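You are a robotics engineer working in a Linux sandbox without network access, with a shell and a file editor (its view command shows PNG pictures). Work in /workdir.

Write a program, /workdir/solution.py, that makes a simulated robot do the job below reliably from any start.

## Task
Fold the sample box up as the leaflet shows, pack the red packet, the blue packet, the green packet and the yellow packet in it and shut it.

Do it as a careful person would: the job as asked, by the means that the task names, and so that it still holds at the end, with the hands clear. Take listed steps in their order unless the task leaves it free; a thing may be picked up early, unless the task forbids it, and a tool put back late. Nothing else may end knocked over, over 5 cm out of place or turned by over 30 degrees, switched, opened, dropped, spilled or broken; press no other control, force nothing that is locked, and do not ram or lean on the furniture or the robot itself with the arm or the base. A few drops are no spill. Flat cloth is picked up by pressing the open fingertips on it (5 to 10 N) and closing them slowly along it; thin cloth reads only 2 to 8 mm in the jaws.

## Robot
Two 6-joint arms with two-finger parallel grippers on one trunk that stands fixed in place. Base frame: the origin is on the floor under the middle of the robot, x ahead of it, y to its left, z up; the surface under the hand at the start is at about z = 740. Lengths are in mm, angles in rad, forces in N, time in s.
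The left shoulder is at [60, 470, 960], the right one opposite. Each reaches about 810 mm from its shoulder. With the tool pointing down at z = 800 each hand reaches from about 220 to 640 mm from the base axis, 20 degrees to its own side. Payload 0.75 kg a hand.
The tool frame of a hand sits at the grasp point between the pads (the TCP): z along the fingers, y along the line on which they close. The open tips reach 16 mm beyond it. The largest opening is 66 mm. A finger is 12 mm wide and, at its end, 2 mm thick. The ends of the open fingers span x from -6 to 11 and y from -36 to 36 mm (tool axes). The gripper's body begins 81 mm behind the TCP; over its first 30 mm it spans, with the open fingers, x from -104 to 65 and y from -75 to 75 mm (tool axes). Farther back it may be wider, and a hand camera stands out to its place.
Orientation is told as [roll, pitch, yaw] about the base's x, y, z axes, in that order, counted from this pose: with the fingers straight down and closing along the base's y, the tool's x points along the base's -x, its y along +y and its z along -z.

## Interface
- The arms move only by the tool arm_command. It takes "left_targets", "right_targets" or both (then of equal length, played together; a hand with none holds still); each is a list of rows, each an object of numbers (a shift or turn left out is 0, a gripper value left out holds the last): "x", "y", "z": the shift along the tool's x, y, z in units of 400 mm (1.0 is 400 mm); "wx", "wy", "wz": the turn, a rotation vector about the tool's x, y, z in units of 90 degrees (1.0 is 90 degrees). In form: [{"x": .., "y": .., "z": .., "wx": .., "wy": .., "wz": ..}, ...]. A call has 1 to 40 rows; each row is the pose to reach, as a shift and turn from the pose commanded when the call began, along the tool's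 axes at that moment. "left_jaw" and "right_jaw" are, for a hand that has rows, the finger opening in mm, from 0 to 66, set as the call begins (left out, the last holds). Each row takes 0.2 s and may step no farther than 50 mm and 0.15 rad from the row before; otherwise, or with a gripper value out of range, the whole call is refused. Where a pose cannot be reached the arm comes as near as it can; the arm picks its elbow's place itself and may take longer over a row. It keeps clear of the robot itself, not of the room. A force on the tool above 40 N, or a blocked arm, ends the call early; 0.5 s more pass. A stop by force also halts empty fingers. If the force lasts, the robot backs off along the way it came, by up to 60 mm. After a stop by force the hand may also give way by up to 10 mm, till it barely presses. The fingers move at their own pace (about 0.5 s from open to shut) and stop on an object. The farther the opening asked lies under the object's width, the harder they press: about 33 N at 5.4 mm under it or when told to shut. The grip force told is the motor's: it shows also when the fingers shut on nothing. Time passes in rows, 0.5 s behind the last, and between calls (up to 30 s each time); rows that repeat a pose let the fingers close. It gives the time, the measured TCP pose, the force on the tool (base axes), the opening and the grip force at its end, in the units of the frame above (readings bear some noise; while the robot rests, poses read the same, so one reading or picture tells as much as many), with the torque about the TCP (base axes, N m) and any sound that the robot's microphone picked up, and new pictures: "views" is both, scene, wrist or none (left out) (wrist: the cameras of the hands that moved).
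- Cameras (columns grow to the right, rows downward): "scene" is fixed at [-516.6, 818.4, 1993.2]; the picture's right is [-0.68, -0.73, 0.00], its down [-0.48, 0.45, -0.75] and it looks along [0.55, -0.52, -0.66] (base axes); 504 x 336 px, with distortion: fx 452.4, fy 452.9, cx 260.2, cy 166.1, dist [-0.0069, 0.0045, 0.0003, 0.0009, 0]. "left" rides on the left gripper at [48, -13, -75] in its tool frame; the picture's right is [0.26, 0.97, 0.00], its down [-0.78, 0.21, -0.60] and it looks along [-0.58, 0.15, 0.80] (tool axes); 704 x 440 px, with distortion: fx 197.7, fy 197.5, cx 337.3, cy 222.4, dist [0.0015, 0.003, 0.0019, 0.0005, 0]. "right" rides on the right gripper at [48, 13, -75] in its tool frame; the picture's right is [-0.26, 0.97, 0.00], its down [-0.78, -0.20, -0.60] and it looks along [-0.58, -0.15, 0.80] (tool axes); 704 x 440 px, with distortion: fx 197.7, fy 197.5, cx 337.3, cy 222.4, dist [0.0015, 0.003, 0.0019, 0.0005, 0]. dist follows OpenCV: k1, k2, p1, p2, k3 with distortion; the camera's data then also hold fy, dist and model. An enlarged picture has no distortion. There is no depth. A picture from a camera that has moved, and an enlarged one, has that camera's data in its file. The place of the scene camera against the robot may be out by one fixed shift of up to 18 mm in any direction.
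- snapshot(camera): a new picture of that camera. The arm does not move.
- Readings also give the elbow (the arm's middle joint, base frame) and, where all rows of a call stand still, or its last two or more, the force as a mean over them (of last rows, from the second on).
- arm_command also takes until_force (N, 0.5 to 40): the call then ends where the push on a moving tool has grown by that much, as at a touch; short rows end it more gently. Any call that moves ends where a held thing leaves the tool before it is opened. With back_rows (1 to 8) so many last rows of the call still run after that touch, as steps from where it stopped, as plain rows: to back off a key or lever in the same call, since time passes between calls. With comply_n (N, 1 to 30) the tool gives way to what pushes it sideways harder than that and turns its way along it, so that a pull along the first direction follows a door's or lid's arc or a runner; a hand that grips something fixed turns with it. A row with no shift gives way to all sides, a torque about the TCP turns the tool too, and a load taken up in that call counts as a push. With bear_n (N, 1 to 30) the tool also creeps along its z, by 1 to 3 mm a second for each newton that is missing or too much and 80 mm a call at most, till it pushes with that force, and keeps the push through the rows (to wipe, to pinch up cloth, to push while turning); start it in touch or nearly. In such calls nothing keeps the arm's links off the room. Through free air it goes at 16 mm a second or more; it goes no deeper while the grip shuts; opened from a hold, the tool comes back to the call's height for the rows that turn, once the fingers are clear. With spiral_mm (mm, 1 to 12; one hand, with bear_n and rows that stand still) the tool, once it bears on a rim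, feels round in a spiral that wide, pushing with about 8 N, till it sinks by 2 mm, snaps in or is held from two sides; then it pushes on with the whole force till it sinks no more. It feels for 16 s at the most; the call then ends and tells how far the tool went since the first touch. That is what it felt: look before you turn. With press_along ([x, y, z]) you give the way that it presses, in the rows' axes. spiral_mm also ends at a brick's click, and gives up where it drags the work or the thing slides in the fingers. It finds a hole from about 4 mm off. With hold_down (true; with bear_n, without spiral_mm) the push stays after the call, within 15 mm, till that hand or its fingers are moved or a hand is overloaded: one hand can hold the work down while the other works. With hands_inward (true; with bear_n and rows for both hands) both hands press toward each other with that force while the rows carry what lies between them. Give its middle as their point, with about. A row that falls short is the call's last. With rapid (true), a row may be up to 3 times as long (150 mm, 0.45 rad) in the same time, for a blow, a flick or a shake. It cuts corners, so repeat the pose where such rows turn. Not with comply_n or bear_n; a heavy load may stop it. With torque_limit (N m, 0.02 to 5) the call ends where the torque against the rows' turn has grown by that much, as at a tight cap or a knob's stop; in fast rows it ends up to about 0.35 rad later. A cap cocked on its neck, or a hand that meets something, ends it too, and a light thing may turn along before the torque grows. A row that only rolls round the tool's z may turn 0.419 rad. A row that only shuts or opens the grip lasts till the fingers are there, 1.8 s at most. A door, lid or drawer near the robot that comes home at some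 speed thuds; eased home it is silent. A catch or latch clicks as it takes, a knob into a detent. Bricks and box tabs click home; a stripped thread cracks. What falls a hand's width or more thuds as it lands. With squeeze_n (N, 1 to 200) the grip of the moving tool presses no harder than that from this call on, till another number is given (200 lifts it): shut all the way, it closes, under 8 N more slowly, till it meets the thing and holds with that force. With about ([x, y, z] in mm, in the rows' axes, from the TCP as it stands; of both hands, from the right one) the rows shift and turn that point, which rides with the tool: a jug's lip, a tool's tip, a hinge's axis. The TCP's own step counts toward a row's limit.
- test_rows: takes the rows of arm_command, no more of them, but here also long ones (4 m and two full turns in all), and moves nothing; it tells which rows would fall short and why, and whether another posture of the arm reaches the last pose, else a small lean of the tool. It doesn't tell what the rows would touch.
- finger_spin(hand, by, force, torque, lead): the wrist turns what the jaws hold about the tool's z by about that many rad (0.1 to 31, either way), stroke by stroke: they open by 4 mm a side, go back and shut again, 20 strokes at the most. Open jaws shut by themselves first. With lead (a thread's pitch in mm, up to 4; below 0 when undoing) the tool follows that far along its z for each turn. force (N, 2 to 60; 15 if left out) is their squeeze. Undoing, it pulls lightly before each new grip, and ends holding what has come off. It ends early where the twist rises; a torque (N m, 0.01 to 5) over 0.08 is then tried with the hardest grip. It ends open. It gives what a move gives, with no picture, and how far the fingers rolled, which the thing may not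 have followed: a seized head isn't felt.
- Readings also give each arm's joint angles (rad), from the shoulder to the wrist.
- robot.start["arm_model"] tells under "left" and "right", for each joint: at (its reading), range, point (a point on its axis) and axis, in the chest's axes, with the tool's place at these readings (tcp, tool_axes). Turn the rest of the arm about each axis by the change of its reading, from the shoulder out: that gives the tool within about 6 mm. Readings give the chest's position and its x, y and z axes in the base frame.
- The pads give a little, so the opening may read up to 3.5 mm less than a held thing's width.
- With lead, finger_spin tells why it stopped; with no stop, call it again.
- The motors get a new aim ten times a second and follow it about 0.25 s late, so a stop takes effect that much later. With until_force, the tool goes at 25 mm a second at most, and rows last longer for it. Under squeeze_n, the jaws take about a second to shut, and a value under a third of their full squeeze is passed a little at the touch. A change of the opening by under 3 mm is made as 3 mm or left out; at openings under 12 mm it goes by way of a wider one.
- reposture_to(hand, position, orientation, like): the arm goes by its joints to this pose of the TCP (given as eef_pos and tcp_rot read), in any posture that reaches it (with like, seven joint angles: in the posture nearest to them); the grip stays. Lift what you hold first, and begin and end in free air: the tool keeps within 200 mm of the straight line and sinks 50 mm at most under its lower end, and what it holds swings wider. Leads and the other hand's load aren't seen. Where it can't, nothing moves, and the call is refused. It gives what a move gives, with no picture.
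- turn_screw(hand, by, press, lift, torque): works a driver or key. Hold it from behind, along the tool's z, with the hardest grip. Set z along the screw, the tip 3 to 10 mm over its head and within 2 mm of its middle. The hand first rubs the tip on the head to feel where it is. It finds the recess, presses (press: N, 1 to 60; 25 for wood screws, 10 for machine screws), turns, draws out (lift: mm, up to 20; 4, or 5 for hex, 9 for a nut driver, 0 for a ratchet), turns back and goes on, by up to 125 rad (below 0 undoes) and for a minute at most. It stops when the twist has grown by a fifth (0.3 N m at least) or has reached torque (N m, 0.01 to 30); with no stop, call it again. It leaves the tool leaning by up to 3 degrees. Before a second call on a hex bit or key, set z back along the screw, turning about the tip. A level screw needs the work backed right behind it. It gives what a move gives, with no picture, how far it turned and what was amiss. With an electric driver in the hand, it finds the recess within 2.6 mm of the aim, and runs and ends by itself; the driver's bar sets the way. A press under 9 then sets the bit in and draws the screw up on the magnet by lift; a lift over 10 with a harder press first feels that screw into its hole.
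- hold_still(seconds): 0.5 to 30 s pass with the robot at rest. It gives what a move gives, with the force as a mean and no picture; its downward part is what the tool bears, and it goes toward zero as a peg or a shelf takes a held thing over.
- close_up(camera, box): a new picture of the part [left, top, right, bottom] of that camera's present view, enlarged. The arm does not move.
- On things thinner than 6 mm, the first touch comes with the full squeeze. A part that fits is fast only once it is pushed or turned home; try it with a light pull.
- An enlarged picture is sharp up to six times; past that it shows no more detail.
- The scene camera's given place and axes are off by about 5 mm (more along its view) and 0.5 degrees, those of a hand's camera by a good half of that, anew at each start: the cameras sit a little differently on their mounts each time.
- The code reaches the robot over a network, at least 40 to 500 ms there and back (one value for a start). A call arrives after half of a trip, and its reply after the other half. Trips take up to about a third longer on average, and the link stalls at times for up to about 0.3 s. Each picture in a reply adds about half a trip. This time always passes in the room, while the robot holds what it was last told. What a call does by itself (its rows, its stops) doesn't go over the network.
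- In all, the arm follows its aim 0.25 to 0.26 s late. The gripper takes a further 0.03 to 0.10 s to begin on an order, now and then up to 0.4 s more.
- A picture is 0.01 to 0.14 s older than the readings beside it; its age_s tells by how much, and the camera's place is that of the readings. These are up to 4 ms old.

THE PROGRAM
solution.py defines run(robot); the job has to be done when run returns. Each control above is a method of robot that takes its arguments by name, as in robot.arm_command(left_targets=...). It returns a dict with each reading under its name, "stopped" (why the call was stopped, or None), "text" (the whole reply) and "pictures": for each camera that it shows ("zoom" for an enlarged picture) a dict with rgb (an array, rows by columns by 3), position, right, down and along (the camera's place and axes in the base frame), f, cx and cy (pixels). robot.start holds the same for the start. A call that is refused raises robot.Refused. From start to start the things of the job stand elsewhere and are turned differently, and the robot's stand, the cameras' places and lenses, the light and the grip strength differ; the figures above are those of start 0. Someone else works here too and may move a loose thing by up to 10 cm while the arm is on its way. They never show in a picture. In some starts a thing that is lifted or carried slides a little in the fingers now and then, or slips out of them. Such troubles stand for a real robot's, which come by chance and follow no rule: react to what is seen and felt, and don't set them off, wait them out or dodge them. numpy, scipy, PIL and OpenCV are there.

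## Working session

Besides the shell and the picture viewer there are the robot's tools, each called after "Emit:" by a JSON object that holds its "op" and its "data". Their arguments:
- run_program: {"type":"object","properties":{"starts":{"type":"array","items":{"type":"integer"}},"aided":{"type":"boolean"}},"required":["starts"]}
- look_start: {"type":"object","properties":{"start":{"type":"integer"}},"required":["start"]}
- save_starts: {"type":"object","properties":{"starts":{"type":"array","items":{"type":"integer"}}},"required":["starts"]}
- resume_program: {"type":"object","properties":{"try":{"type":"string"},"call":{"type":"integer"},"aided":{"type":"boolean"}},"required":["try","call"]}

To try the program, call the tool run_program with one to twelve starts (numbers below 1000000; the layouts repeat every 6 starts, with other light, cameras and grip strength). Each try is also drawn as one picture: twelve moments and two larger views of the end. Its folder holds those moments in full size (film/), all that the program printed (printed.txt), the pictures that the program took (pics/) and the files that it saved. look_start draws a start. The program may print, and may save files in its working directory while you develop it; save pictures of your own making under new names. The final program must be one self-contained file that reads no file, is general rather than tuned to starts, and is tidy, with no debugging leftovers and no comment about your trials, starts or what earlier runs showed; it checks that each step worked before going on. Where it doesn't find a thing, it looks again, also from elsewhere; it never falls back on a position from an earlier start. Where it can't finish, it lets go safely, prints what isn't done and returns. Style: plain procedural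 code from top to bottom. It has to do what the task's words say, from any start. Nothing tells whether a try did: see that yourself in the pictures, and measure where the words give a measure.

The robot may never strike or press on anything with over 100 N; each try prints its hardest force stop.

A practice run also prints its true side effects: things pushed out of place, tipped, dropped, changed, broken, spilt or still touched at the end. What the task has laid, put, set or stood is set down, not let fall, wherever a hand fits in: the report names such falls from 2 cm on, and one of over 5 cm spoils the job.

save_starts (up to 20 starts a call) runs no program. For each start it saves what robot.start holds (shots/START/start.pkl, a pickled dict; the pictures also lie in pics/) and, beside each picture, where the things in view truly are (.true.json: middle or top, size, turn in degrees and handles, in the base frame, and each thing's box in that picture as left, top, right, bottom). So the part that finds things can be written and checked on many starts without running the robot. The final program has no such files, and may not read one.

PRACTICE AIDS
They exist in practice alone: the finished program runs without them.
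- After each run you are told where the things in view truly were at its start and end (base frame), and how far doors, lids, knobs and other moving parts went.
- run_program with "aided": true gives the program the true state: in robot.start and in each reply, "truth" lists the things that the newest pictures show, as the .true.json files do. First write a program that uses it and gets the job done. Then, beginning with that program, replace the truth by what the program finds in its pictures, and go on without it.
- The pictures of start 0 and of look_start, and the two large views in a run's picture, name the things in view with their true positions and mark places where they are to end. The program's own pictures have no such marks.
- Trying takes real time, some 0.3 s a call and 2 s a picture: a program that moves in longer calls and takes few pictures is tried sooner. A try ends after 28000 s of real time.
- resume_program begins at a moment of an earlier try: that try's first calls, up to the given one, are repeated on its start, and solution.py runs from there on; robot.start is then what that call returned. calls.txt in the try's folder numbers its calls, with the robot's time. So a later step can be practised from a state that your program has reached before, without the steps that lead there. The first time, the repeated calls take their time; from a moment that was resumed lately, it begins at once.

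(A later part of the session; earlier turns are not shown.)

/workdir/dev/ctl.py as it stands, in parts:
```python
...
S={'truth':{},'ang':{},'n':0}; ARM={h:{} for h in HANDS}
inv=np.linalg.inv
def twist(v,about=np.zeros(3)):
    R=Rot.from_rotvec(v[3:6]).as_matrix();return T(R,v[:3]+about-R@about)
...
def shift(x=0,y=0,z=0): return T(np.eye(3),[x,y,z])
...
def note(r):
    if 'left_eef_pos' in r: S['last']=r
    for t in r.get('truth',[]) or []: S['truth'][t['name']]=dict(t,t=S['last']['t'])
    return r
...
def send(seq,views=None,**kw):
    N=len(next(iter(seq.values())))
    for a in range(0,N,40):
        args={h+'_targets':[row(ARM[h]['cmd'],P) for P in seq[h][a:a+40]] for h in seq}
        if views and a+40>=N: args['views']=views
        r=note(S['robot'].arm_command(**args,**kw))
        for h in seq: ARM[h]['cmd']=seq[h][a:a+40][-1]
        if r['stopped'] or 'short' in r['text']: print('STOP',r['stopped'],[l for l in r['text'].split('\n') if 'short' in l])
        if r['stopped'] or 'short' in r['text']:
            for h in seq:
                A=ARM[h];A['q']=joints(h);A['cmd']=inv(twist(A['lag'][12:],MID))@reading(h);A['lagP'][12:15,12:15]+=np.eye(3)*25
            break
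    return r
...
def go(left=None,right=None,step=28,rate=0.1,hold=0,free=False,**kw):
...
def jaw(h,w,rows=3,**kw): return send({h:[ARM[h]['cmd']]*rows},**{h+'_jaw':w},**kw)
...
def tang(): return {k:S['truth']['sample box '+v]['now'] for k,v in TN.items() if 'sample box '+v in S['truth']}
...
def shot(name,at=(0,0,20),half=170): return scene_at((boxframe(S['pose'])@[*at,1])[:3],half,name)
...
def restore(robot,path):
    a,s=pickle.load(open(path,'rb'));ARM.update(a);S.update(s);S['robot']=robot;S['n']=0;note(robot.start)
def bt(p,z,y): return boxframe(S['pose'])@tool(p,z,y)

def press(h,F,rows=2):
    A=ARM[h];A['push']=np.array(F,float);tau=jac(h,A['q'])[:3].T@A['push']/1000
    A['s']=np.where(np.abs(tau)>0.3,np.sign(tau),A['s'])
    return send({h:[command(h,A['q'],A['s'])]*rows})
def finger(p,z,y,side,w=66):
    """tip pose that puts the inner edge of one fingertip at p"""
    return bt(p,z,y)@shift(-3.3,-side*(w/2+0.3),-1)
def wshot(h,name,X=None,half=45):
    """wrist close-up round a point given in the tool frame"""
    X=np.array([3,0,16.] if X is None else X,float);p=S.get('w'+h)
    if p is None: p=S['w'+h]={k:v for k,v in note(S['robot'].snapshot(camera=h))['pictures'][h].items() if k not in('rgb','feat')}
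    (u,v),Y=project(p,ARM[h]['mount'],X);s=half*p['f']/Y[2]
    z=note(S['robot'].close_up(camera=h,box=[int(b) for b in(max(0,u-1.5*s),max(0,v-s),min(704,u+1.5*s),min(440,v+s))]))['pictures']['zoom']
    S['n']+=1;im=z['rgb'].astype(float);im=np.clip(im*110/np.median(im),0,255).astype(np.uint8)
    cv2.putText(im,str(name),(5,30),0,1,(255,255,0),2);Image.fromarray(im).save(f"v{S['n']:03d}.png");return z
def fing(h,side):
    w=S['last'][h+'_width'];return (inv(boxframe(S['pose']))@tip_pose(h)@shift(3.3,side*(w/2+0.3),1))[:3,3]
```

View /workdir/dev/m.png

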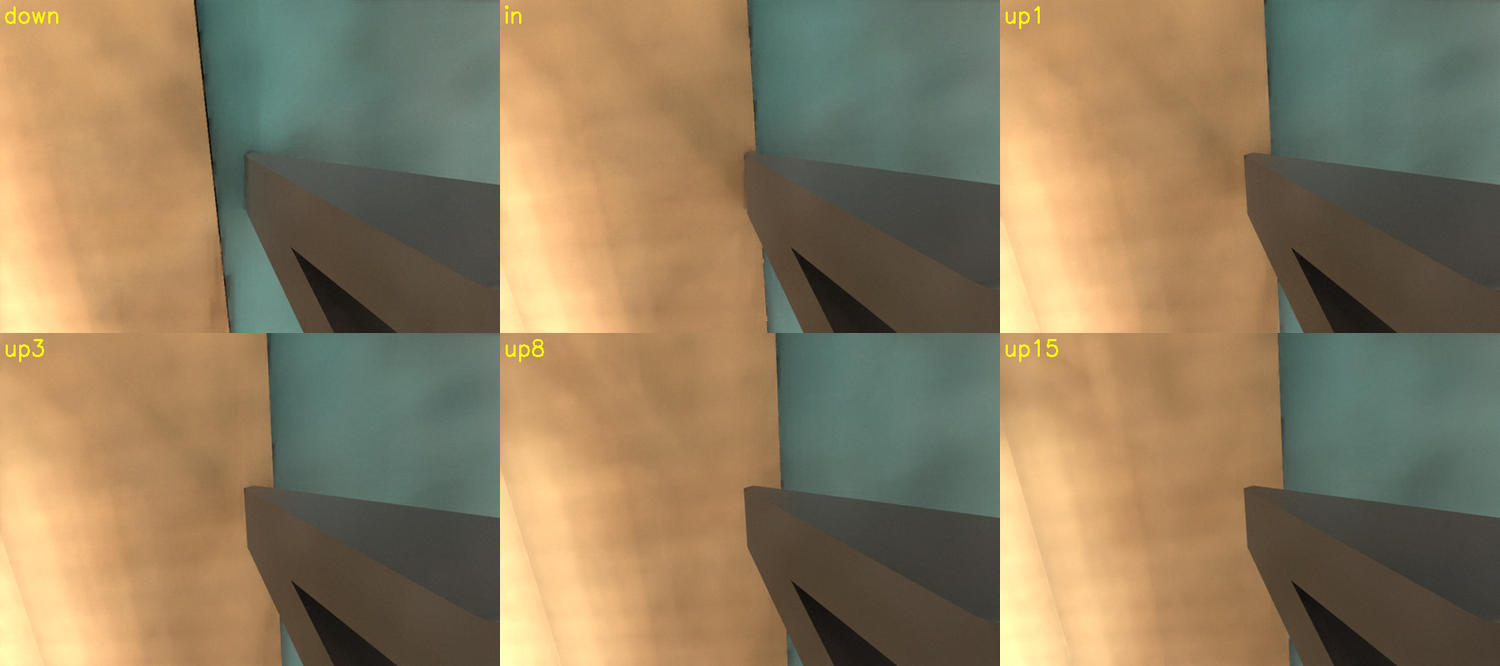

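```bash
cd /workdir
cat > solution.py <<'E'
import sys; sys.path.insert(0,'/workdir/dev')
from ctl import *
def run(robot):
    restore(robot,'/workdir/runs/012_start2/ck_cal.pkl')
    H=lambda z:bt((0,60,z),(0,-0.5,-1),(1,0,0))
    go(left=H(40),free=True,hold=1);go(left=H(4),step=8,hold=1)
    press('left',(0,0,-6))
    P=lambda x,z:finger((x,-40,z),(0.25,0,-1),(-1,0,0),1)
    def st(t): print(t,tang().get('side-'),S['truth']['sample box']['centre'],'finger',fing('right',1),'F',S['last']['right_force'])
    go(right=P(-157,60),free=True);go(right=P(-157,6),step=15,free=True);st('R above')
    go(right=P(-157,-1.5),step=3);press('right',(0,0,-4));st('down')
    for x in(-154,-151.7,-150,-148): go(right=P(x,-1.5),step=1,hold=1);st(f'in {x}')
    wshot('right','in',(3,33,16),25)
    for f in(-3,-2,-1,0): ARM['right']['push']=np.array([0,0,f]);go(right=P(-148,-1.5+(4+f)*.1),hold=1);st(f'f {f}')
    for z in(0,1,2,3,4,6,8,11,15):
        go(right=P(-148+max(0,z-3)*0.3,z),step=.5,hold=1);st(f'up {z}')
        if z in(1,3,8,15): wshot('right',f'up{z}',(3,33,16),25)
E
```

```text
(no output)
```

Emit:
{"op": "resume_program", "data": {"try": "runs/012_start2", "call": 15, "aided": true}}

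```text
start 2: the program ran to its end; ended at 104 s after 30 calls; force stops 0; side effects: sample box is still touched; picture: runs/013_start2/film.png
truly, at the start (base frame, mm): sample box middle [459.0, 32.0, 741.0], turned 0.0 degrees; red packet middle [394.0, -263.0, 753.0], turned 4.0 degrees; sample box inside top [459.0, 34.0, 743.0], turned 0.0 degrees; blue packet middle [415.0, -341.0, 753.0], turned -5.0 degrees; green packet middle [582.0, -241.0, 753.0], turned 7.0 degrees; yellow packet middle [524.0, -324.0, 753.0], turned 4.0 degrees; sample box left side middle [333.0, 32.0, 741.0], turned to 0.0 degrees (shut 90.0, open 0.0); sample box left front ear middle [333.0, -76.0, 741.0], turned to -0.0 degrees (shut 90.0, open 0.0); sample box left back ear middle [333.0, 138.0, 741.0], turned to 0.0 degrees (shut 90.0, open 0.0); sample box front wall middle [460.0, -75.0, 741.0], turned to -0.0 degrees (shut 90.0, open 0.0); sample box wall top middle [460.0, -103.0, 741.0], turned to -0.0 degrees (shut 90.0, open 0.0); sample box back wall middle [459.0, 139.0, 741.0], turned to -0.0 degrees (shut 90.0, open 0.0); sample box inner wall middle [460.0, -131.0, 741.0], turned to -0.0 degrees (shut 90.0, open 0.0); sample box right side middle [586.0, 32.0, 741.0], turned to 0.0 degrees (shut 90.0, open 0.0); sample box left lid wing middle [343.0, 243.0, 741.0], turned to 0.0 degrees (shut 90.0, open 0.0); sample box right front ear middle [586.0, -75.0, 741.0], turned to -0.0 degrees (shut 90.0, open 0.0)
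truly, at the end (base frame, mm): sample box middle [460.0, 31.0, 741.0], turned 0.0 degrees; red packet middle [394.0, -263.0, 753.0], turned 4.0 degrees; sample box inside top [460.0, 32.0, 743.0], turned 0.0 degrees; blue packet middle [415.0, -341.0, 753.0], turned -5.0 degrees; green packet middle [582.0, -241.0, 753.0], turned 7.0 degrees; yellow packet middle [524.0, -324.0, 753.0], turned 4.0 degrees; sample box back wall middle [460.0, 138.0, 741.0], turned to 0.0 degrees (shut 90.0, open 0.0); sample box left side middle [334.0, 30.0, 742.0], turned to 0.7 degrees (shut 90.0, open 0.0); sample box left front ear middle [334.0, -77.0, 742.0], turned to 0.0 degrees (shut 90.0, open 0.0); sample box left back ear middle [333.0, 136.0, 742.0], turned to 0.0 degrees (shut 90.0, open 0.0); sample box right back ear middle [586.0, 138.0, 742.0], turned to 0.0 degrees (shut 90.0, open 0.0); sample box lid middle [460.0, 239.0, 742.0], turned to -0.0 degrees (shut 90.0, open 0.0); sample box front wall middle [461.0, -76.0, 742.0], turned to -0.0 degrees (shut 90.0, open 0.0); sample box right side middle [587.0, 31.0, 742.0], turned to 0.0 degrees (shut 90.0, open 0.0); sample box wall top middle [461.0, -104.0, 742.0], turned to -0.0 degrees (shut 90.0, open 0.0); sample box inner wall middle [461.0, -132.0, 742.0], turned to -0.0 degrees (shut 90.0, open 0.0)
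truly, parts that move: sample box left side turns from 90 (shut) to 0 (open) degrees: 0 at the start, 0 to 0.7 on the way, 0.7 at the end; sample box left front ear turns from 90 (shut) to 0 (open) degrees: -0 at the start, -0 to -0 on the way, 0 at the end; sample box left back ear turns from 90 (shut) to 0 (open) degrees: 0 at the start, 0 to 0 on the way, 0 at the end; sample box front wall turns from 90 (shut) to 0 (open) degrees: -0 at the start, -0 to -0 on the way, -0 at the end; sample box wall top turns from 90 (shut) to 0 (open) degrees: -0 at the start, -0 to -0 on the way, -0 at the end; sample box back wall turns from 90 (shut) to 0 (open) degrees: -0 at the start, -0 to -0 on the way, 0 at the end; sample box inner wall turns from 90 (shut) to 0 (open) degrees: -0 at the start, -0 to -0 on the way, -0 at the end; sample box right side turns from 90 (shut) to 0 (open) degrees: 0 at the start, 0 to 0 on the way, 0 at the end
R above 0.0 [460.0, 31.0, 741.0] finger [-155.8  -42.     5. ] F [1.1, 1.0, 1.4]
down 0.0 [460.0, 31.0, 741.0] finger [-156.7  -43.7   -1.9] F [-2.7, -5.5, 7.7]
in -154 0.0 [460.0, 31.0, 741.0] finger [-156.7  -43.5   -1.8] F [-5.2, -9.5, 8.7]
in -151.7 0.0 [460.0, 31.0, 741.0] finger [-156.6  -43.2   -1.7] F [-7.2, -11.5, 8.6]
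in -150 0.0 [460.0, 31.0, 741.0] finger [-155.3  -41.5   -1.8] F [-7.7, -12.1, 9.6]
in -148 0.0 [460.0, 31.0, 741.0] finger [-155.1  -41.3   -1.8] F [-8.1, -11.5, 9.2]
f -3 0.0 [460.0, 31.0, 741.0] finger [-153.7  -39.4   -1.6] F [-6.9, -9.3, 7.0]
f -2 0.0 [460.0, 31.0, 741.0] finger [-153.7  -39.3   -1.7] F [-4.7, -6.6, 4.7]
f -1 -0.0 [460.0, 31.0, 741.0] finger [-149.8  -39.5   -1.8] F [-3.8, -4.3, 2.4]
f 0 0.1 [460.0, 31.0, 741.0] finger [-149.9  -39.4   -1.6] F [-5.8, -6.9, 0.7]
up 0 0.7 [460.0, 31.0, 741.0] finger [-150.   -38.9   -0.8] F [-2.5, -3.2, -1.1]
up 1 0.7 [460.0, 31.0, 741.0] finger [-149.9  -37.5   -0.2] F [-0.3, 4.3, -3.8]
up 2 0.7 [460.0, 31.0, 741.0] finger [-147.7  -37.4    2.6] F [1.3, 3.2, -2.4]
up 3 0.7 [460.0, 31.0, 741.0] finger [-147.5  -37.4    3.2] F [0.3, 3.5, -3.3]
up 4 0.7 [460.0, 31.0, 741.0] finger [-146.8  -36.9    5.2] F [2.5, 5.3, -2.7]
up 6 0.7 [460.0, 31.0, 741.0] finger [-146.1  -38.1    7.3] F [1.0, 2.8, -3.2]
up 8 0.7 [460.0, 31.0, 741.0] finger [-146.3  -38.9    7.8] F [0.1, 0.7, -2.8]
up 11 0.7 [460.0, 31.0, 741.0] finger [-145.4  -39.4   10.9] F [-0.8, 0.0, -1.9]
up 15 0.7 [460.0, 31.0, 741.0] finger [-144.7  -38.7   14.5] F [0.7, 1.9, -3.1]
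```

```bash
cd /workdir; cat > solution.py <<'E'
import sys; sys.path.insert(0,'/workdir/dev')
from ctl import *
def run(robot):
    restore(robot,'/workdir/runs/012_start2/ck_cal.pkl')
    H=lambda z:bt((0,60,z),(0,-0.5,-1),(1,0,0))
    go(left=H(40),free=True,hold=1);go(left=H(4),step=8,hold=1)
    press('left',(0,0,-10))
    P=lambda x,z:finger((x,-40,z),(0.25,0,-1),(-1,0,0),1)
    def st(t): print(t,tang().get('side-'),S['truth']['sample box']['centre'],'finger',fing('right',1),'F',S['last']['right_force'],S['last']['right_width'],S['last']['right_grip_force'],S['last']['t'])
    go(right=P(-157,60),free=True);go(right=P(-157,6),step=15,free=True);st('R above')
    go(right=P(-157,-1.5),step=3);press('right',(0,0,-2));st('down')
    jaw('right',0,rows=5,squeeze_n=4);st('squeeze');jaw('right',0,rows=5);st('squeeze')
    wshot('right','in',(3,28,16),25)
    for f in(-1,0): ARM['right']['push']=np.array([0,0,f]);go(right=P(-157,-1.5+(4+f)*.1),hold=1);st(f'f {f}')
    for z in(0,2,4,8,15,25,35):
        go(right=P(-157+max(0,z-8)*0.3,z),step=1,hold=1);st(f'up {z}')
        if z in(2,8,25): wshot('right',f'up{z}',(3,25,16),30)
E
```

```text
(no output)
```

Emit:
{"op": "resume_program", "data": {"try": "runs/012_start2", "call": 15, "aided": true}}

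```text
start 2: the program ran to its end; ended at 104 s after 23 calls; force stops 0; side effects: sample box is still touched; picture: runs/014_start2/film.png
truly, at the start (base frame, mm): sample box middle [459.0, 32.0, 741.0], turned 0.0 degrees; red packet middle [394.0, -263.0, 753.0], turned 4.0 degrees; sample box inside top [459.0, 34.0, 743.0], turned 0.0 degrees; blue packet middle [415.0, -341.0, 753.0], turned -5.0 degrees; green packet middle [582.0, -241.0, 753.0], turned 7.0 degrees; yellow packet middle [524.0, -324.0, 753.0], turned 4.0 degrees; sample box left side middle [333.0, 32.0, 741.0], turned to 0.0 degrees (shut 90.0, open 0.0); sample box left front ear middle [333.0, -76.0, 741.0], turned to -0.0 degrees (shut 90.0, open 0.0); sample box left back ear middle [333.0, 138.0, 741.0], turned to 0.0 degrees (shut 90.0, open 0.0); sample box front wall middle [460.0, -75.0, 741.0], turned to -0.0 degrees (shut 90.0, open 0.0); sample box wall top middle [460.0, -103.0, 741.0], turned to -0.0 degrees (shut 90.0, open 0.0); sample box back wall middle [459.0, 139.0, 741.0], turned to -0.0 degrees (shut 90.0, open 0.0); sample box inner wall middle [460.0, -131.0, 741.0], turned to -0.0 degrees (shut 90.0, open 0.0); sample box right side middle [586.0, 32.0, 741.0], turned to 0.0 degrees (shut 90.0, open 0.0); sample box left lid wing middle [343.0, 243.0, 741.0], turned to 0.0 degrees (shut 90.0, open 0.0); sample box right front ear middle [586.0, -75.0, 741.0], turned to -0.0 degrees (shut 90.0, open 0.0)
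truly, at the end (base frame, mm): sample box middle [465.0, 34.0, 741.0], turned 2.0 degrees; red packet middle [394.0, -263.0, 753.0], turned 4.0 degrees; sample box inside top [465.0, 35.0, 743.0], turned 2.0 degrees; blue packet middle [415.0, -341.0, 753.0], turned -5.0 degrees; green packet middle [582.0, -241.0, 753.0], turned 7.0 degrees; yellow packet middle [524.0, -324.0, 753.0], turned 4.0 degrees; sample box back wall middle [461.0, 140.0, 741.0], turned to 0.0 degrees (shut 90.0, open 0.0); sample box left side middle [338.0, 29.0, 742.0], turned to 1.0 degrees (shut 90.0, open 0.0); sample box left front ear middle [342.0, -78.0, 742.0], turned to -0.0 degrees (shut 90.0, open 0.0); sample box left back ear middle [335.0, 135.0, 742.0], turned to 0.0 degrees (shut 90.0, open 0.0); sample box right back ear middle [588.0, 144.0, 742.0], turned to 0.0 degrees (shut 90.0, open 0.0); sample box lid middle [458.0, 242.0, 742.0], turned to -0.0 degrees (shut 90.0, open 0.0); sample box right side middle [591.0, 38.0, 742.0], turned to 0.0 degrees (shut 90.0, open 0.0); sample box front wall middle [469.0, -73.0, 742.0], turned to -0.0 degrees (shut 90.0, open 0.0); sample box wall top middle [470.0, -102.0, 742.0], turned to 0.0 degrees (shut 90.0, open 0.0); sample box left lid wing middle [341.0, 241.0, 742.0], turned to 0.0 degrees (shut 90.0, open 0.0)
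truly, parts that move: sample box left side turns from 90 (shut) to 0 (open) degrees: 0 at the start, 0 to 2.2 on the way, 1 at the end; sample box left front ear turns from 90 (shut) to 0 (open) degrees: -0 at the start, -0 to -0 on the way, -0 at the end; sample box left back ear turns from 90 (shut) to 0 (open) degrees: 0 at the start, 0 to 0 on the way, 0 at the end; sample box front wall turns from 90 (shut) to 0 (open) degrees: -0 at the start, -0 to -0 on the way, -0 at the end; sample box wall top turns from 90 (shut) to 0 (open) degrees: -0 at the start, -0 to -0 on the way, 0 at the end; sample box back wall turns from 90 (shut) to 0 (open) degrees: -0 at the start, -0 to -0 on the way, 0 at the end; sample box inner wall turns from 90 (shut) to 0 (open) degrees: -0 at the start, -0 to -0 on the way, -0 at the end; sample box right side turns from 90 (shut) to 0 (open) degrees: 0 at the start, 0 to 0 on the way, 0 at the end
R above 0.0 [461.0, 30.0, 741.0] finger [-155.9  -42.     5.2] F [1.3, 2.0, 1.4] 66.0 0.0 72.0
down 0.0 [461.0, 30.0, 741.0] finger [-156.1  -41.2   -2. ] F [-0.9, -1.5, 5.0] 66.0 0.0 74.5
squeeze 0.0 [462.0, 31.0, 741.0] finger [-147.9  -39.8   -1.7] F [-5.7, -0.6, 5.6] 15.4 2.6 81.5
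squeeze 0.0 [462.0, 32.0, 741.0] finger [-147.3  -39.5   -1.8] F [-6.5, -2.4, 5.9] 12.4 2.4 83.3
f -1 0.1 [462.0, 32.0, 741.0] finger [-147.4  -39.6   -1.9] F [-6.8, -4.4, 1.9] 12.2 2.3 85.4
f 0 0.1 [463.0, 32.0, 741.0] finger [-146.4  -39.4   -1.8] F [-4.4, -1.3, 0.9] 9.9 4.0 87.0
up 0 1.0 [463.0, 32.0, 741.0] finger [-146.4  -39.4   -1.1] F [-3.7, 2.8, -2.0] 9.7 2.7 88.4
up 2 2.2 [463.0, 32.0, 741.0] finger [-146.3  -39.5    0.1] F [-3.5, 0.5, -3.5] 9.4 2.3 89.8
up 4 1.0 [465.0, 34.0, 741.0] finger [-129.1  -42.3    7.2] F [0.1, 0.7, -3.2] 0.0 18.1 91.7
up 8 1.0 [465.0, 34.0, 741.0] finger [-129.   -42.4   10.9] F [0.2, 0.9, -2.8] 0.0 18.0 93.4
up 15 1.0 [465.0, 34.0, 741.0] finger [-122.1  -38.3   23.1] F [0.5, 2.0, -1.5] 0.0 18.3 96.5
up 25 1.0 [465.0, 34.0, 741.0] finger [-119.4  -39.5   31.7] F [-0.2, 0.3, -2.2] 0.0 18.0 99.7
up 35 1.0 [465.0, 34.0, 741.0] finger [-116.9  -39.9   43. ] F [-0.4, 1.7, -3.2] 0.0 18.3 103.4
```

```bash
cd /workdir; python3 - <<'E'
s=open('dev/ctl.py').read()
s=s.replace("        for h in seq: ARM[h]['cmd']=seq[h][a:a+40][-1]\n","        for h in seq: ARM[h]['cmd']=seq[h][a:a+40][-1]\n        LOG.append(({h:seq[h][a:a+40] for h in seq},{h:(ARM[h]['cmd'],ARM[h]['q'].copy(),ARM[h]['s'].copy()) for h in HANDS},{k:v for k,v in r.items() if k not in('pictures','truth')}));pickle.dump(LOG,open('log.pkl','wb'))\n")
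s=s.replace("inv=np.linalg.inv\n","inv=np.linalg.inv; LOG=[]\n",1)
open('dev/ctl.py','w').write(s)
E
cat > solution.py <<'E'
import sys; sys.path.insert(0,'/workdir/dev')
from ctl import *
def run(robot):
    restore(robot,'/workdir/runs/012_start2/ck_cal.pkl')
    H=lambda z:bt((0,60,z),(0,-0.5,-1),(1,0,0))
    go(left=H(40),free=True,hold=1);go(left=H(4),step=8,hold=1)
    press('left',(0,0,-10))
    P=lambda x,z:finger((x,-40,z),(0.25,0,-1),(-1,0,0),1)
    def st(t): print(t,tang().get('side-'),S['truth']['sample box']['centre'],'finger',fing('right',1),'F',S['last']['right_force'],S['last']['t'])
    go(right=P(-157,60),free=True);go(right=P(-157,6),step=15,free=True);st('R above')
    go(right=P(-157,-1.5),step=3);press('right',(0,0,-2));st('down')
    go(right=P(-138,-1.5),step=3,hold=1);st('in')
    wshot('right','in',(3,33,16),25)
    ARM['right']['push']=np.zeros(3)
    for z in(-1,1,3,6,10,15,20,25,30):
        go(right=P(-138+50-np.sqrt(2500-z*z),z),step=1,hold=1);st(f'up {z}')
        if z in(3,10,25): wshot('right',f'up{z}',(3,33,16),30)
    go(right=P(-160,30),step=5,hold=1);st('rel');note(robot.hold_still(seconds=10));st('10s')
E
```

```text
(no output)
```

Emit:
{"op": "resume_program", "data": {"try": "runs/012_start2", "call": 15, "aided": true}}

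```text
start 2: the program ran to its end; ended at 109 s after 24 calls; force stops 0; side effects: sample box is still touched; picture: runs/015_start2/film.png
truly, at the start (base frame, mm): sample box middle [459.0, 32.0, 741.0], turned 0.0 degrees; red packet middle [394.0, -263.0, 753.0], turned 4.0 degrees; sample box inside top [459.0, 34.0, 743.0], turned 0.0 degrees; blue packet middle [415.0, -341.0, 753.0], turned -5.0 degrees; green packet middle [582.0, -241.0, 753.0], turned 7.0 degrees; yellow packet middle [524.0, -324.0, 753.0], turned 4.0 degrees; sample box left side middle [333.0, 32.0, 741.0], turned to 0.0 degrees (shut 90.0, open 0.0); sample box left front ear middle [333.0, -76.0, 741.0], turned to -0.0 degrees (shut 90.0, open 0.0); sample box left back ear middle [333.0, 138.0, 741.0], turned to 0.0 degrees (shut 90.0, open 0.0); sample box front wall middle [460.0, -75.0, 741.0], turned to -0.0 degrees (shut 90.0, open 0.0); sample box wall top middle [460.0, -103.0, 741.0], turned to -0.0 degrees (shut 90.0, open 0.0); sample box back wall middle [459.0, 139.0, 741.0], turned to -0.0 degrees (shut 90.0, open 0.0); sample box inner wall middle [460.0, -131.0, 741.0], turned to -0.0 degrees (shut 90.0, open 0.0); sample box right side middle [586.0, 32.0, 741.0], turned to 0.0 degrees (shut 90.0, open 0.0); sample box left lid wing middle [343.0, 243.0, 741.0], turned to 0.0 degrees (shut 90.0, open 0.0); sample box right front ear middle [586.0, -75.0, 741.0], turned to -0.0 degrees (shut 90.0, open 0.0)
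truly, at the end (base frame, mm): sample box middle [461.0, 31.0, 741.0], turned 1.0 degrees; red packet middle [394.0, -263.0, 753.0], turned 4.0 degrees; sample box inside top [461.0, 33.0, 743.0], turned 1.0 degrees; blue packet middle [415.0, -341.0, 753.0], turned -5.0 degrees; green packet middle [582.0, -241.0, 753.0], turned 7.0 degrees; yellow packet middle [524.0, -324.0, 753.0], turned 4.0 degrees; sample box back wall middle [460.0, 138.0, 741.0], turned to 0.0 degrees (shut 90.0, open 0.0); sample box left side middle [334.0, 30.0, 742.0], turned to 0.7 degrees (shut 90.0, open 0.0); sample box left front ear middle [335.0, -78.0, 742.0], turned to -0.0 degrees (shut 90.0, open 0.0); sample box left back ear middle [333.0, 136.0, 742.0], turned to 0.0 degrees (shut 90.0, open 0.0); sample box right back ear middle [586.0, 138.0, 742.0], turned to 0.0 degrees (shut 90.0, open 0.0); sample box lid middle [459.0, 239.0, 742.0], turned to -0.0 degrees (shut 90.0, open 0.0); sample box right side middle [588.0, 32.0, 742.0], turned to 0.0 degrees (shut 90.0, open 0.0); sample box front wall middle [462.0, -76.0, 742.0], turned to -0.0 degrees (shut 90.0, open 0.0); sample box wall top middle [462.0, -104.0, 742.0], turned to -0.0 degrees (shut 90.0, open 0.0); sample box left lid wing middle [343.0, 241.0, 742.0], turned to 0.0 degrees (shut 90.0, open 0.0)
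truly, parts that move: sample box left side turns from 90 (shut) to 0 (open) degrees: 0 at the start, 0 to 3.2 on the way, 0.7 at the end; sample box left front ear turns from 90 (shut) to 0 (open) degrees: -0 at the start, -0 to -0 on the way, -0 at the end; sample box left back ear turns from 90 (shut) to 0 (open) degrees: 0 at the start, 0 to 0 on the way, 0 at the end; sample box front wall turns from 90 (shut) to 0 (open) degrees: -0 at the start, -0 to -0 on the way, -0 at the end; sample box wall top turns from 90 (shut) to 0 (open) degrees: -0 at the start, -0 to -0 on the way, -0 at the end; sample box back wall turns from 90 (shut) to 0 (open) degrees: -0 at the start, -0 to -0 on the way, 0 at the end; sample box inner wall turns from 90 (shut) to 0 (open) degrees: -0 at the start, -0 to -0 on the way, -0 at the end; sample box right side turns from 90 (shut) to 0 (open) degrees: 0 at the start, 0 to 0 on the way, 0 at the end
R above 0.0 [461.0, 30.0, 741.0] finger [-155.9  -42.     5.2] F [1.3, 2.0, 1.4] 72.0
down 0.0 [461.0, 30.0, 741.0] finger [-156.1  -41.2   -2. ] F [-0.9, -1.5, 5.0] 74.5
in 0.0 [461.0, 30.0, 741.0] finger [-149.6  -35.8   -1.8] F [-8.1, -10.1, 7.0] 76.8
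up -1 0.1 [461.0, 30.0, 741.0] finger [-149.4  -35.7   -1.7] F [-6.2, -6.1, 0.2] 78.9
up 1 0.5 [461.0, 31.0, 741.0] finger [-149.4  -35.6   -1.6] F [-3.5, 1.3, -3.4] 80.3
up 3 1.0 [461.0, 31.0, 741.0] finger [-149.2  -35.7   -1. ] F [-4.5, 0.1, -4.2] 81.8
up 6 3.2 [461.0, 31.0, 741.0] finger [-149.1  -35.8    1. ] F [-2.8, 2.2, -3.5] 84.2
up 10 0.8 [461.0, 31.0, 741.0] finger [-136.2  -40.9    7.2] F [0.0, -0.3, -3.0] 86.1
up 15 0.8 [461.0, 31.0, 741.0] finger [-134.6  -39.5   14.5] F [0.3, 2.1, -2.5] 88.8
up 20 0.7 [461.0, 31.0, 741.0] finger [-134.4  -40.1   18.2] F [-1.1, 0.4, -3.2] 91.0
up 25 0.7 [461.0, 31.0, 741.0] finger [-131.9  -40.1   22.6] F [0.0, -1.3, -3.1] 93.1
up 30 0.7 [461.0, 31.0, 741.0] finger [-128.7  -40.7   28.3] F [0.7, -1.1, -3.1] 95.8
rel 0.7 [461.0, 31.0, 741.0] finger [-160.6  -39.6   28.7] F [4.3, 7.4, -2.9] 98.2
10s 0.7 [461.0, 31.0, 741.0] finger [-161.1  -39.5   29.8] F [1.9, 4.8, -1.2] 109.0
```

```bash
cd /workdir; cat > solution.py <<'E'
import sys; sys.path.insert(0,'/workdir/dev')
from ctl import *
def run(robot):
    restore(robot,'/workdir/runs/012_start2/ck_cal.pkl')
    def P(a,z=1.5,w=66,x=-89):
        a=np.radians(a);return finger((x,-30,z),(-np.sin(a),0,-np.cos(a)),(-np.cos(a),0,np.sin(a)),-1,w)
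    def st(t): print(t,tang().get('side-'),S['truth']['sample box']['centre'],'out',fing('right',1),'in',fing('right',-1),'F',S['last']['right_force'],S['last']['right_width'],S['last']['right_grip_force'],S['last']['t'])
    go(right=P(-2.6,60),free=True);go(right=P(-2.6,8),step=15,free=True);st('R above')
    go(right=P(-2.6),step=3);press('right',(0,0,-10));st('down')
    jaw('right',54,rows=4,squeeze_n=8);st('squeeze');w=S['last']['right_width']
    wshot('right','in',(3,0,16),40)
    for a in(0,3,6,10,15,20,27,35):
        go(right=P(a,w=w,x=-151.7+w),rate=0.03,hold=1);st(f'rot {a}')
        if a in(6,20,35): wshot('right',f'rot{a}',(3,0,16),40)
    jaw('right',66,rows=4);st('open');ARM['right']['push']=np.zeros(3)
    go(right=P(35,w=w,x=-151.7+w)@shift(z=-40),step=10);st('rel');note(robot.hold_still(seconds=10));st('10s')
E
```

```text
(no output)
```

Emit:
{"op": "resume_program", "data": {"try": "runs/012_start2", "call": 15, "aided": true}}

```text
start 2: the program crashed; ended at 82 s after 13 calls; force stops 0; side effects: sample box is still touched; picture: runs/016_start2/film.png
truly, at the start (base frame, mm): sample box middle [459.0, 32.0, 741.0], turned 0.0 degrees; red packet middle [394.0, -263.0, 753.0], turned 4.0 degrees; sample box inside top [459.0, 34.0, 743.0], turned 0.0 degrees; blue packet middle [415.0, -341.0, 753.0], turned -5.0 degrees; green packet middle [582.0, -241.0, 753.0], turned 7.0 degrees; yellow packet middle [524.0, -324.0, 753.0], turned 4.0 degrees; sample box left side middle [333.0, 32.0, 741.0], turned to 0.0 degrees (shut 90.0, open 0.0); sample box left front ear middle [333.0, -76.0, 741.0], turned to -0.0 degrees (shut 90.0, open 0.0); sample box left back ear middle [333.0, 138.0, 741.0], turned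 to 0.0 degrees (shut 90.0, open 0.0); sample box front wall middle [460.0, -75.0, 741.0], turned to -0.0 degrees (shut 90.0, open 0.0); sample box wall top middle [460.0, -103.0, 741.0], turned to -0.0 degrees (shut 90.0, open 0.0); sample box back wall middle [459.0, 139.0, 741.0], turned to -0.0 degrees (shut 90.0, open 0.0); sample box inner wall middle [460.0, -131.0, 741.0], turned to -0.0 degrees (shut 90.0, open 0.0); sample box right side middle [586.0, 32.0, 741.0], turned to 0.0 degrees (shut 90.0, open 0.0); sample box left lid wing middle [343.0, 243.0, 741.0], turned to 0.0 degrees (shut 90.0, open 0.0); sample box right front ear middle [586.0, -75.0, 741.0], turned to -0.0 degrees (shut 90.0, open 0.0)
truly, at the end (base frame, mm): sample box middle [458.0, 31.0, 741.0], turned 0.0 degrees; red packet middle [394.0, -263.0, 753.0], turned 4.0 degrees; sample box inside top [458.0, 33.0, 743.0], turned 0.0 degrees; blue packet middle [415.0, -341.0, 753.0], turned -5.0 degrees; green packet middle [582.0, -241.0, 753.0], turned 7.0 degrees; yellow packet middle [524.0, -324.0, 753.0], turned 4.0 degrees; sample box left side middle [331.0, 31.0, 742.0], turned to 0.1 degrees (shut 90.0, open 0.0); sample box left front ear middle [331.0, -76.0, 742.0], turned to -0.0 degrees (shut 90.0, open 0.0); sample box left back ear middle [331.0, 137.0, 742.0], turned to 0.0 degrees (shut 90.0, open 0.0); sample box front wall middle [458.0, -76.0, 742.0], turned to 0.0 degrees (shut 90.0, open 0.0); sample box wall top middle [458.0, -104.0, 742.0], turned to -0.0 degrees (shut 90.0, open 0.0); sample box back wall middle [458.0, 138.0, 742.0], turned to 0.0 degrees (shut 90.0, open 0.0); sample box inner wall middle [458.0, -132.0, 742.0], turned to -0.0 degrees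 (shut 90.0, open 0.0); sample box left lid wing middle [342.0, 243.0, 742.0], turned to 0.0 degrees (shut 90.0, open 0.0); sample box right side middle [584.0, 31.0, 742.0], turned to -0.0 degrees (shut 90.0, open 0.0); sample box right front ear middle [584.0, -76.0, 742.0], turned to 0.0 degrees (shut 90.0, open 0.0)
truly, parts that move: sample box left side turns from 90 (shut) to 0 (open) degrees: 0 at the start, 0 to 14.4 on the way, 0.1 at the end; sample box left front ear turns from 90 (shut) to 0 (open) degrees: -0 at the start, -0 to -0 on the way, -0 at the end; sample box left back ear turns from 90 (shut) to 0 (open) degrees: 0 at the start, 0 to 0 on the way, 0 at the end; sample box front wall turns from 90 (shut) to 0 (open) degrees: -0 at the start, -0 to -0 on the way, 0 at the end; sample box wall top turns from 90 (shut) to 0 (open) degrees: -0 at the start, -0 to -0 on the way, -0 at the end; sample box back wall turns from 90 (shut) to 0 (open) degrees: -0 at the start, -0 to -0 on the way, 0 at the end; sample box inner wall turns from 90 (shut) to 0 (open) degrees: -0 at the start, -0 to -0 on the way, -0 at the end; sample box right side turns from 90 (shut) to 0 (open) degrees: 0 at the start, 0 to 0 on the way, -0 at the end
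R above 0.0 [459.0, 32.0, 741.0] out [-156.6  -27.7    6.6] in [-90.1 -27.4   9.6] F [-0.3, 1.5, 0.9] 66.0 0.1 64.3
down 0.0 [459.0, 32.0, 742.0] out [-157.4  -29.3   -2. ] in [-91.1 -29.    0.8] F [-1.5, -4.3, 10.8] 65.8 0.1 66.8
squeeze 0.0 [458.0, 31.0, 741.0] out [-152.3  -29.7   -1.9] in [-93.1 -29.5   0.8] F [-1.2, -3.1, 10.8] 58.7 7.0 73.2
rot 0 3.2 [458.0, 31.0, 741.0] out [-152.5  -29.5    0.7] in [-93.2 -29.4   0.6] F [-4.0, -7.4, 8.8] 58.7 6.9 75.5
rot 3 6.6 [458.0, 31.0, 741.0] out [-152.1  -29.4    3.8] in [-93.2 -29.3   0.7] F [-4.0, -5.6, 8.7] 58.4 7.0 76.8
rot 6 10.0 [458.0, 31.0, 741.0] out [-151.9  -29.3    6.8] in [-93.5 -29.1   0.9] F [-3.4, -5.6, 8.2] 58.2 6.8 78.2
rot 10 14.4 [458.0, 31.0, 741.0] out [-151.2  -29.3   11.1] in [-93.5 -29.    1.2] F [-4.7, -5.8, 7.5] 58.0 7.3 80.3
rot 15 0.1 [458.0, 31.0, 741.0] out [-148.3  -29.2   15.2] in [-94.6 -29.    1.1] F [-4.8, -4.9, 7.7] 55.0 0.0 81.8
Traceback (most recent call last):
  File "solution.py", line 13, in run
    go(right=P(a,w=w,x=-151.7+w),rate=0.03,hold=1);st(f'rot {a}')
    ~~^^^^^^^^^^^^^^^^^^^^^^^^^^^^^^^^^^^^^^^^^^^^
  File "/workdir/dev/ctl.py", line 88, in go
    if q is None or (q<LO).any() or (q>HI).any(): raise RuntimeError(f'out of reach {h} {M[:3,3]} {q}')
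                                                  ^^^^^^^^^^^^^^^^^^^^^^^^^^^^^^^^^^^^^^^^^^^^^^^^^^^^^
RuntimeError: out of reach right [338.5   5.3 754.1] [ 0.9  1.2  0.5  0.2  1.7 -0.6]
```

```bash
cd /workdir; cat > solution.py <<'E'
import sys; sys.path.insert(0,'/workdir/dev')
from ctl import *
def run(robot):
    restore(robot,'/workdir/runs/012_start2/ck_cal.pkl')
    def P(a,z=1.5,w=66,x=-88):
        a=np.radians(a);return finger((x,-50,z+2),(-np.sin(a),0.4,-np.cos(a)),(-np.cos(a),0,np.sin(a)),-1,w)
    def st(t): print(t,tang().get('side-'),S['truth']['sample box']['centre'],'out',fing('right',1),'in',fing('right',-1),'F',S['last']['right_force'],S['last']['right_torque'],S['last']['right_width'],S['last']['right_grip_force'],S['last']['t'])
    go(right=P(-2.6,60),free=True);go(right=P(-2.6,8),step=15,free=True);st('R above')
    go(right=P(-2.6),step=3);press('right',(0,0,-18));st('down')
    jaw('right',48,rows=4,squeeze_n=15);st('squeeze');w=S['last']['right_width']
    wshot('right','in',(3,0,16),40)
    for a in(5,10,15,20,27,35,42):
        go(right=P(a,w=w,x=-151.7+w),rate=0.06,hold=0);st(f'rot {a}')
        if a in(20,35): wshot('right',f'rot{a}',(3,0,16),40)
    jaw('right',66,rows=4);st('open');ARM['right']['push']=np.zeros(3)
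    go(right=P(42,w=w,x=-151.7+w)@shift(z=-40),step=10);st('rel');note(robot.hold_still(seconds=10));st('10s')
E
```

```text
(no output)
```

Emit:
{"op": "resume_program", "data": {"try": "runs/012_start2", "call": 15, "aided": true}}

```text
start 2: the program ran to its end; ended at 99 s after 19 calls; force stops 0; side effects: sample box is still touched; sample box left side is still touched; picture: runs/017_start2/film.png
truly, at the start (base frame, mm): sample box middle [459.0, 32.0, 741.0], turned 0.0 degrees; red packet middle [394.0, -263.0, 753.0], turned 4.0 degrees; sample box inside top [459.0, 34.0, 743.0], turned 0.0 degrees; blue packet middle [415.0, -341.0, 753.0], turned -5.0 degrees; green packet middle [582.0, -241.0, 753.0], turned 7.0 degrees; yellow packet middle [524.0, -324.0, 753.0], turned 4.0 degrees; sample box left side middle [333.0, 32.0, 741.0], turned to 0.0 degrees (shut 90.0, open 0.0); sample box left front ear middle [333.0, -76.0, 741.0], turned to -0.0 degrees (shut 90.0, open 0.0); sample box left back ear middle [333.0, 138.0, 741.0], turned to 0.0 degrees (shut 90.0, open 0.0); sample box front wall middle [460.0, -75.0, 741.0], turned to -0.0 degrees (shut 90.0, open 0.0); sample box wall top middle [460.0, -103.0, 741.0], turned to -0.0 degrees (shut 90.0, open 0.0); sample box back wall middle [459.0, 139.0, 741.0], turned to -0.0 degrees (shut 90.0, open 0.0); sample box inner wall middle [460.0, -131.0, 741.0], turned to -0.0 degrees (shut 90.0, open 0.0); sample box right side middle [586.0, 32.0, 741.0], turned to 0.0 degrees (shut 90.0, open 0.0); sample box left lid wing middle [343.0, 243.0, 741.0], turned to 0.0 degrees (shut 90.0, open 0.0); sample box right front ear middle [586.0, -75.0, 741.0],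 turned to -0.0 degrees (shut 90.0, open 0.0)
truly, at the end (base frame, mm): sample box middle [494.0, 16.0, 758.0], turned 1.0 degrees; red packet middle [394.0, -263.0, 753.0], turned 4.0 degrees; sample box inside top [494.0, 18.0, 760.0], turned 1.0 degrees; blue packet middle [415.0, -341.0, 753.0], turned -5.0 degrees; green packet middle [582.0, -241.0, 753.0], turned 7.0 degrees; yellow packet middle [524.0, -324.0, 753.0], turned 4.0 degrees; sample box left side middle [368.0, 14.0, 771.0], turned to 0.0 degrees (shut 90.0, open 0.0); sample box left front ear middle [370.0, -94.0, 770.0], turned to 0.0 degrees (shut 90.0, open 0.0); sample box front wall middle [496.0, -91.0, 757.0], turned to 0.3 degrees (shut 90.0, open 0.0); sample box wall top middle [497.0, -119.0, 757.0], turned to 0.0 degrees (shut 90.0, open 0.0); sample box left back ear middle [366.0, 120.0, 773.0], turned to 0.0 degrees (shut 90.0, open 0.0); sample box inner wall middle [497.0, -147.0, 757.0], turned to 0.0 degrees (shut 90.0, open 0.0); sample box back wall middle [492.0, 123.0, 759.0], turned to -1.3 degrees (shut 90.0, open 0.0); sample box right side middle [620.0, 19.0, 745.0], turned to 0.1 degrees (shut 90.0, open 0.0); sample box right front ear middle [622.0, -89.0, 744.0], turned to 0.7 degrees (shut 90.0, open 0.0); sample box left lid wing middle [374.0, 225.0, 769.0], turned to 0.0 degrees (shut 90.0, open 0.0)
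truly, parts that move: sample box left side turns from 90 (shut) to 0 (open) degrees: 0 at the start, 0 to 0 on the way, 0 at the end; sample box left front ear turns from 90 (shut) to 0 (open) degrees: -0 at the start, -0 to -0 on the way, 0 at the end; sample box left back ear turns from 90 (shut) to 0 (open) degrees: 0 at the start, 0 to 0 on the way, 0 at the end; sample box front wall turns from 90 (shut) to 0 (open) degrees: -0 at the start, -0 to 0.3 on the way, 0.3 at the end; sample box wall top turns from 90 (shut) to 0 (open) degrees: -0 at the start, -0 to -0 on the way, 0 at the end; sample box back wall turns from 90 (shut) to 0 (open) degrees: -0 at the start, -1.3 to -0 on the way, -1.3 at the end; sample box inner wall turns from 90 (shut) to 0 (open) degrees: -0 at the start, -0 to -0 on the way, 0 at the end; sample box right side turns from 90 (shut) to 0 (open) degrees: 0 at the start, 0 to 0.1 on the way, 0.1 at the end
R above 0.0 [459.0, 32.0, 741.0] out [-153.4  -49.8    7.8] in [-86.9 -50.   11. ] F [0.0, 1.2, 1.0] [-0.04, 0.03, 0.0] 66.0 0.1 64.5
down 0.0 [459.0, 32.0, 741.0] out [-154.4  -51.1    0.4] in [-88.5 -51.2   3.1] F [-0.2, -2.7, 16.8] [0.11, 0.26, -0.19] 65.3 0.1 67.0
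squeeze 0.0 [458.0, 32.0, 742.0] out [-152.2  -51.2    0.4] in [-95.7 -50.2   2.9] F [-0.9, -1.6, 19.9] [-0.14, -0.28, 0.03] 55.9 12.9 73.4
rot 5 -0.0 [460.0, 32.0, 742.0] out [-149.8  -49.     7. ] in [-101.8  -48.3    2.7] F [-3.3, -2.7, 15.3] [-0.06, -0.28, -0.02] 47.6 0.2 76.2
rot 10 0.0 [460.0, 32.0, 742.0] out [-149.1  -50.    10.9] in [-101.7  -49.4    2.7] F [-3.3, -2.1, 15.1] [0.05, -0.31, -0.07] 47.6 0.0 77.3
rot 15 0.0 [460.0, 32.0, 742.0] out [-148.   -49.2   15. ] in [-101.6  -48.5    2.7] F [-2.5, -2.1, 15.2] [0.0, -0.31, -0.03] 47.4 0.1 78.5
rot 20 0.0 [460.0, 32.0, 742.0] out [-146.6  -49.2   18.8] in [-101.3  -48.5    2.9] F [-3.2, -1.1, 14.4] [0.07, -0.34, 0.1] 47.4 0.0 79.6
rot 27 0.0 [460.0, 32.0, 742.0] out [-143.7  -49.    24.4] in [-101.3  -48.5    3.2] F [-3.3, -0.5, 14.1] [0.04, -0.28, 0.04] 46.9 0.0 81.5
rot 35 0.0 [460.0, 32.0, 742.0] out [-139.8  -48.7   30. ] in [-100.8  -48.4    3.3] F [-3.8, -1.1, 13.8] [0.07, -0.2, 0.03] 46.7 0.1 83.0
rot 42 0.0 [460.0, 32.0, 742.0] out [-136.2  -48.7   34.4] in [-100.8  -48.5    3.3] F [-4.3, -1.6, 14.1] [0.04, -0.15, 0.06] 46.5 0.1 84.9
open 0.0 [462.0, 33.0, 742.0] out [-145.3  -48.4   45.3] in [-98.7 -47.9   3.1] F [-3.2, -1.5, 20.3] [-0.25, -0.21, -0.11] 62.3 0.0 86.7
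rel 0.0 [492.0, 15.0, 756.0] out [-117.   -66.2   70.1] in [-67.6 -66.2  25.3] F [-1.7, -0.6, -3.1] [0.02, -0.01, -0.01] 66.0 0.1 88.2
10s 0.0 [494.0, 16.0, 758.0] out [-114.8  -65.7   73.8] in [-65.1 -65.4  29.4] F [0.8, 0.2, -3.1] [0.01, -0.02, 0.0] 66.0 0.0 99.0
```

```bash
cd /workdir
cat > solution.py <<'E'
import sys; sys.path.insert(0,'/workdir/dev')
from ctl import *
def run(robot):
    restore(robot,'/workdir/runs/012_start2/ck_cal.pkl')
    H=lambda z:bt((-125,20,z),(0,-0.35,-1),(0,1,0))
    jaw('left',0,rows=1);jaw('right',0,rows=1)
    go(left=H(40),free=True,hold=1);go(left=H(3),step=8,hold=1)
    press('left',(0,0,-12))
    P=lambda y,z:bt((-124,y,z),(0,0.4,-1),(0,1,0))
    def st(t): print(t,tang().get('fear-'),tang().get('side-'),S['truth']['sample box']['centre'],'tip',fing('right',1),'F',S['last']['right_force'],S['last']['t'])
    go(right=P(-146,60),free=True);go(right=P(-146,8),step=15,free=True);st('R above')
    go(right=P(-146,0),step=3);press('right',(0,0,-2));st('down')
    go(right=P(-128,0),step=3,hold=1);st('in')
    ARM['right']['push']=np.zeros(3)
    arc=lambda th,r:P(-78.5-r*np.cos(np.radians(th)),r*np.sin(np.radians(th)))
    for th in(4,8,14,20,30,40,50,60):
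        go(right=arc(th,48),step=2);st(f'arc {th}')
        if th in(20,60): shot(th,(-120,-80,20),90)
    go(right=P(-150,40),step=5,hold=1);st('rel');note(robot.hold_still(seconds=10));st('10s')
    for top in(75,90,105,120):
        go(right=P(-140,14),step=10)
        go(right=[arc(th,45) for th in np.linspace(20,top,8)],step=5,hold=1);st(f'arc {top}')
        go(right=[arc(th,45) for th in np.linspace(top,20,8)]+[P(-140,14)],step=10);st('rel');note(robot.hold_still(seconds=10));st('10s')
    shot('end',(-120,-80,20),90)
    for i in range(3): note(robot.hold_still(seconds=30));st('30s')
E
```

```text
(no output)
```

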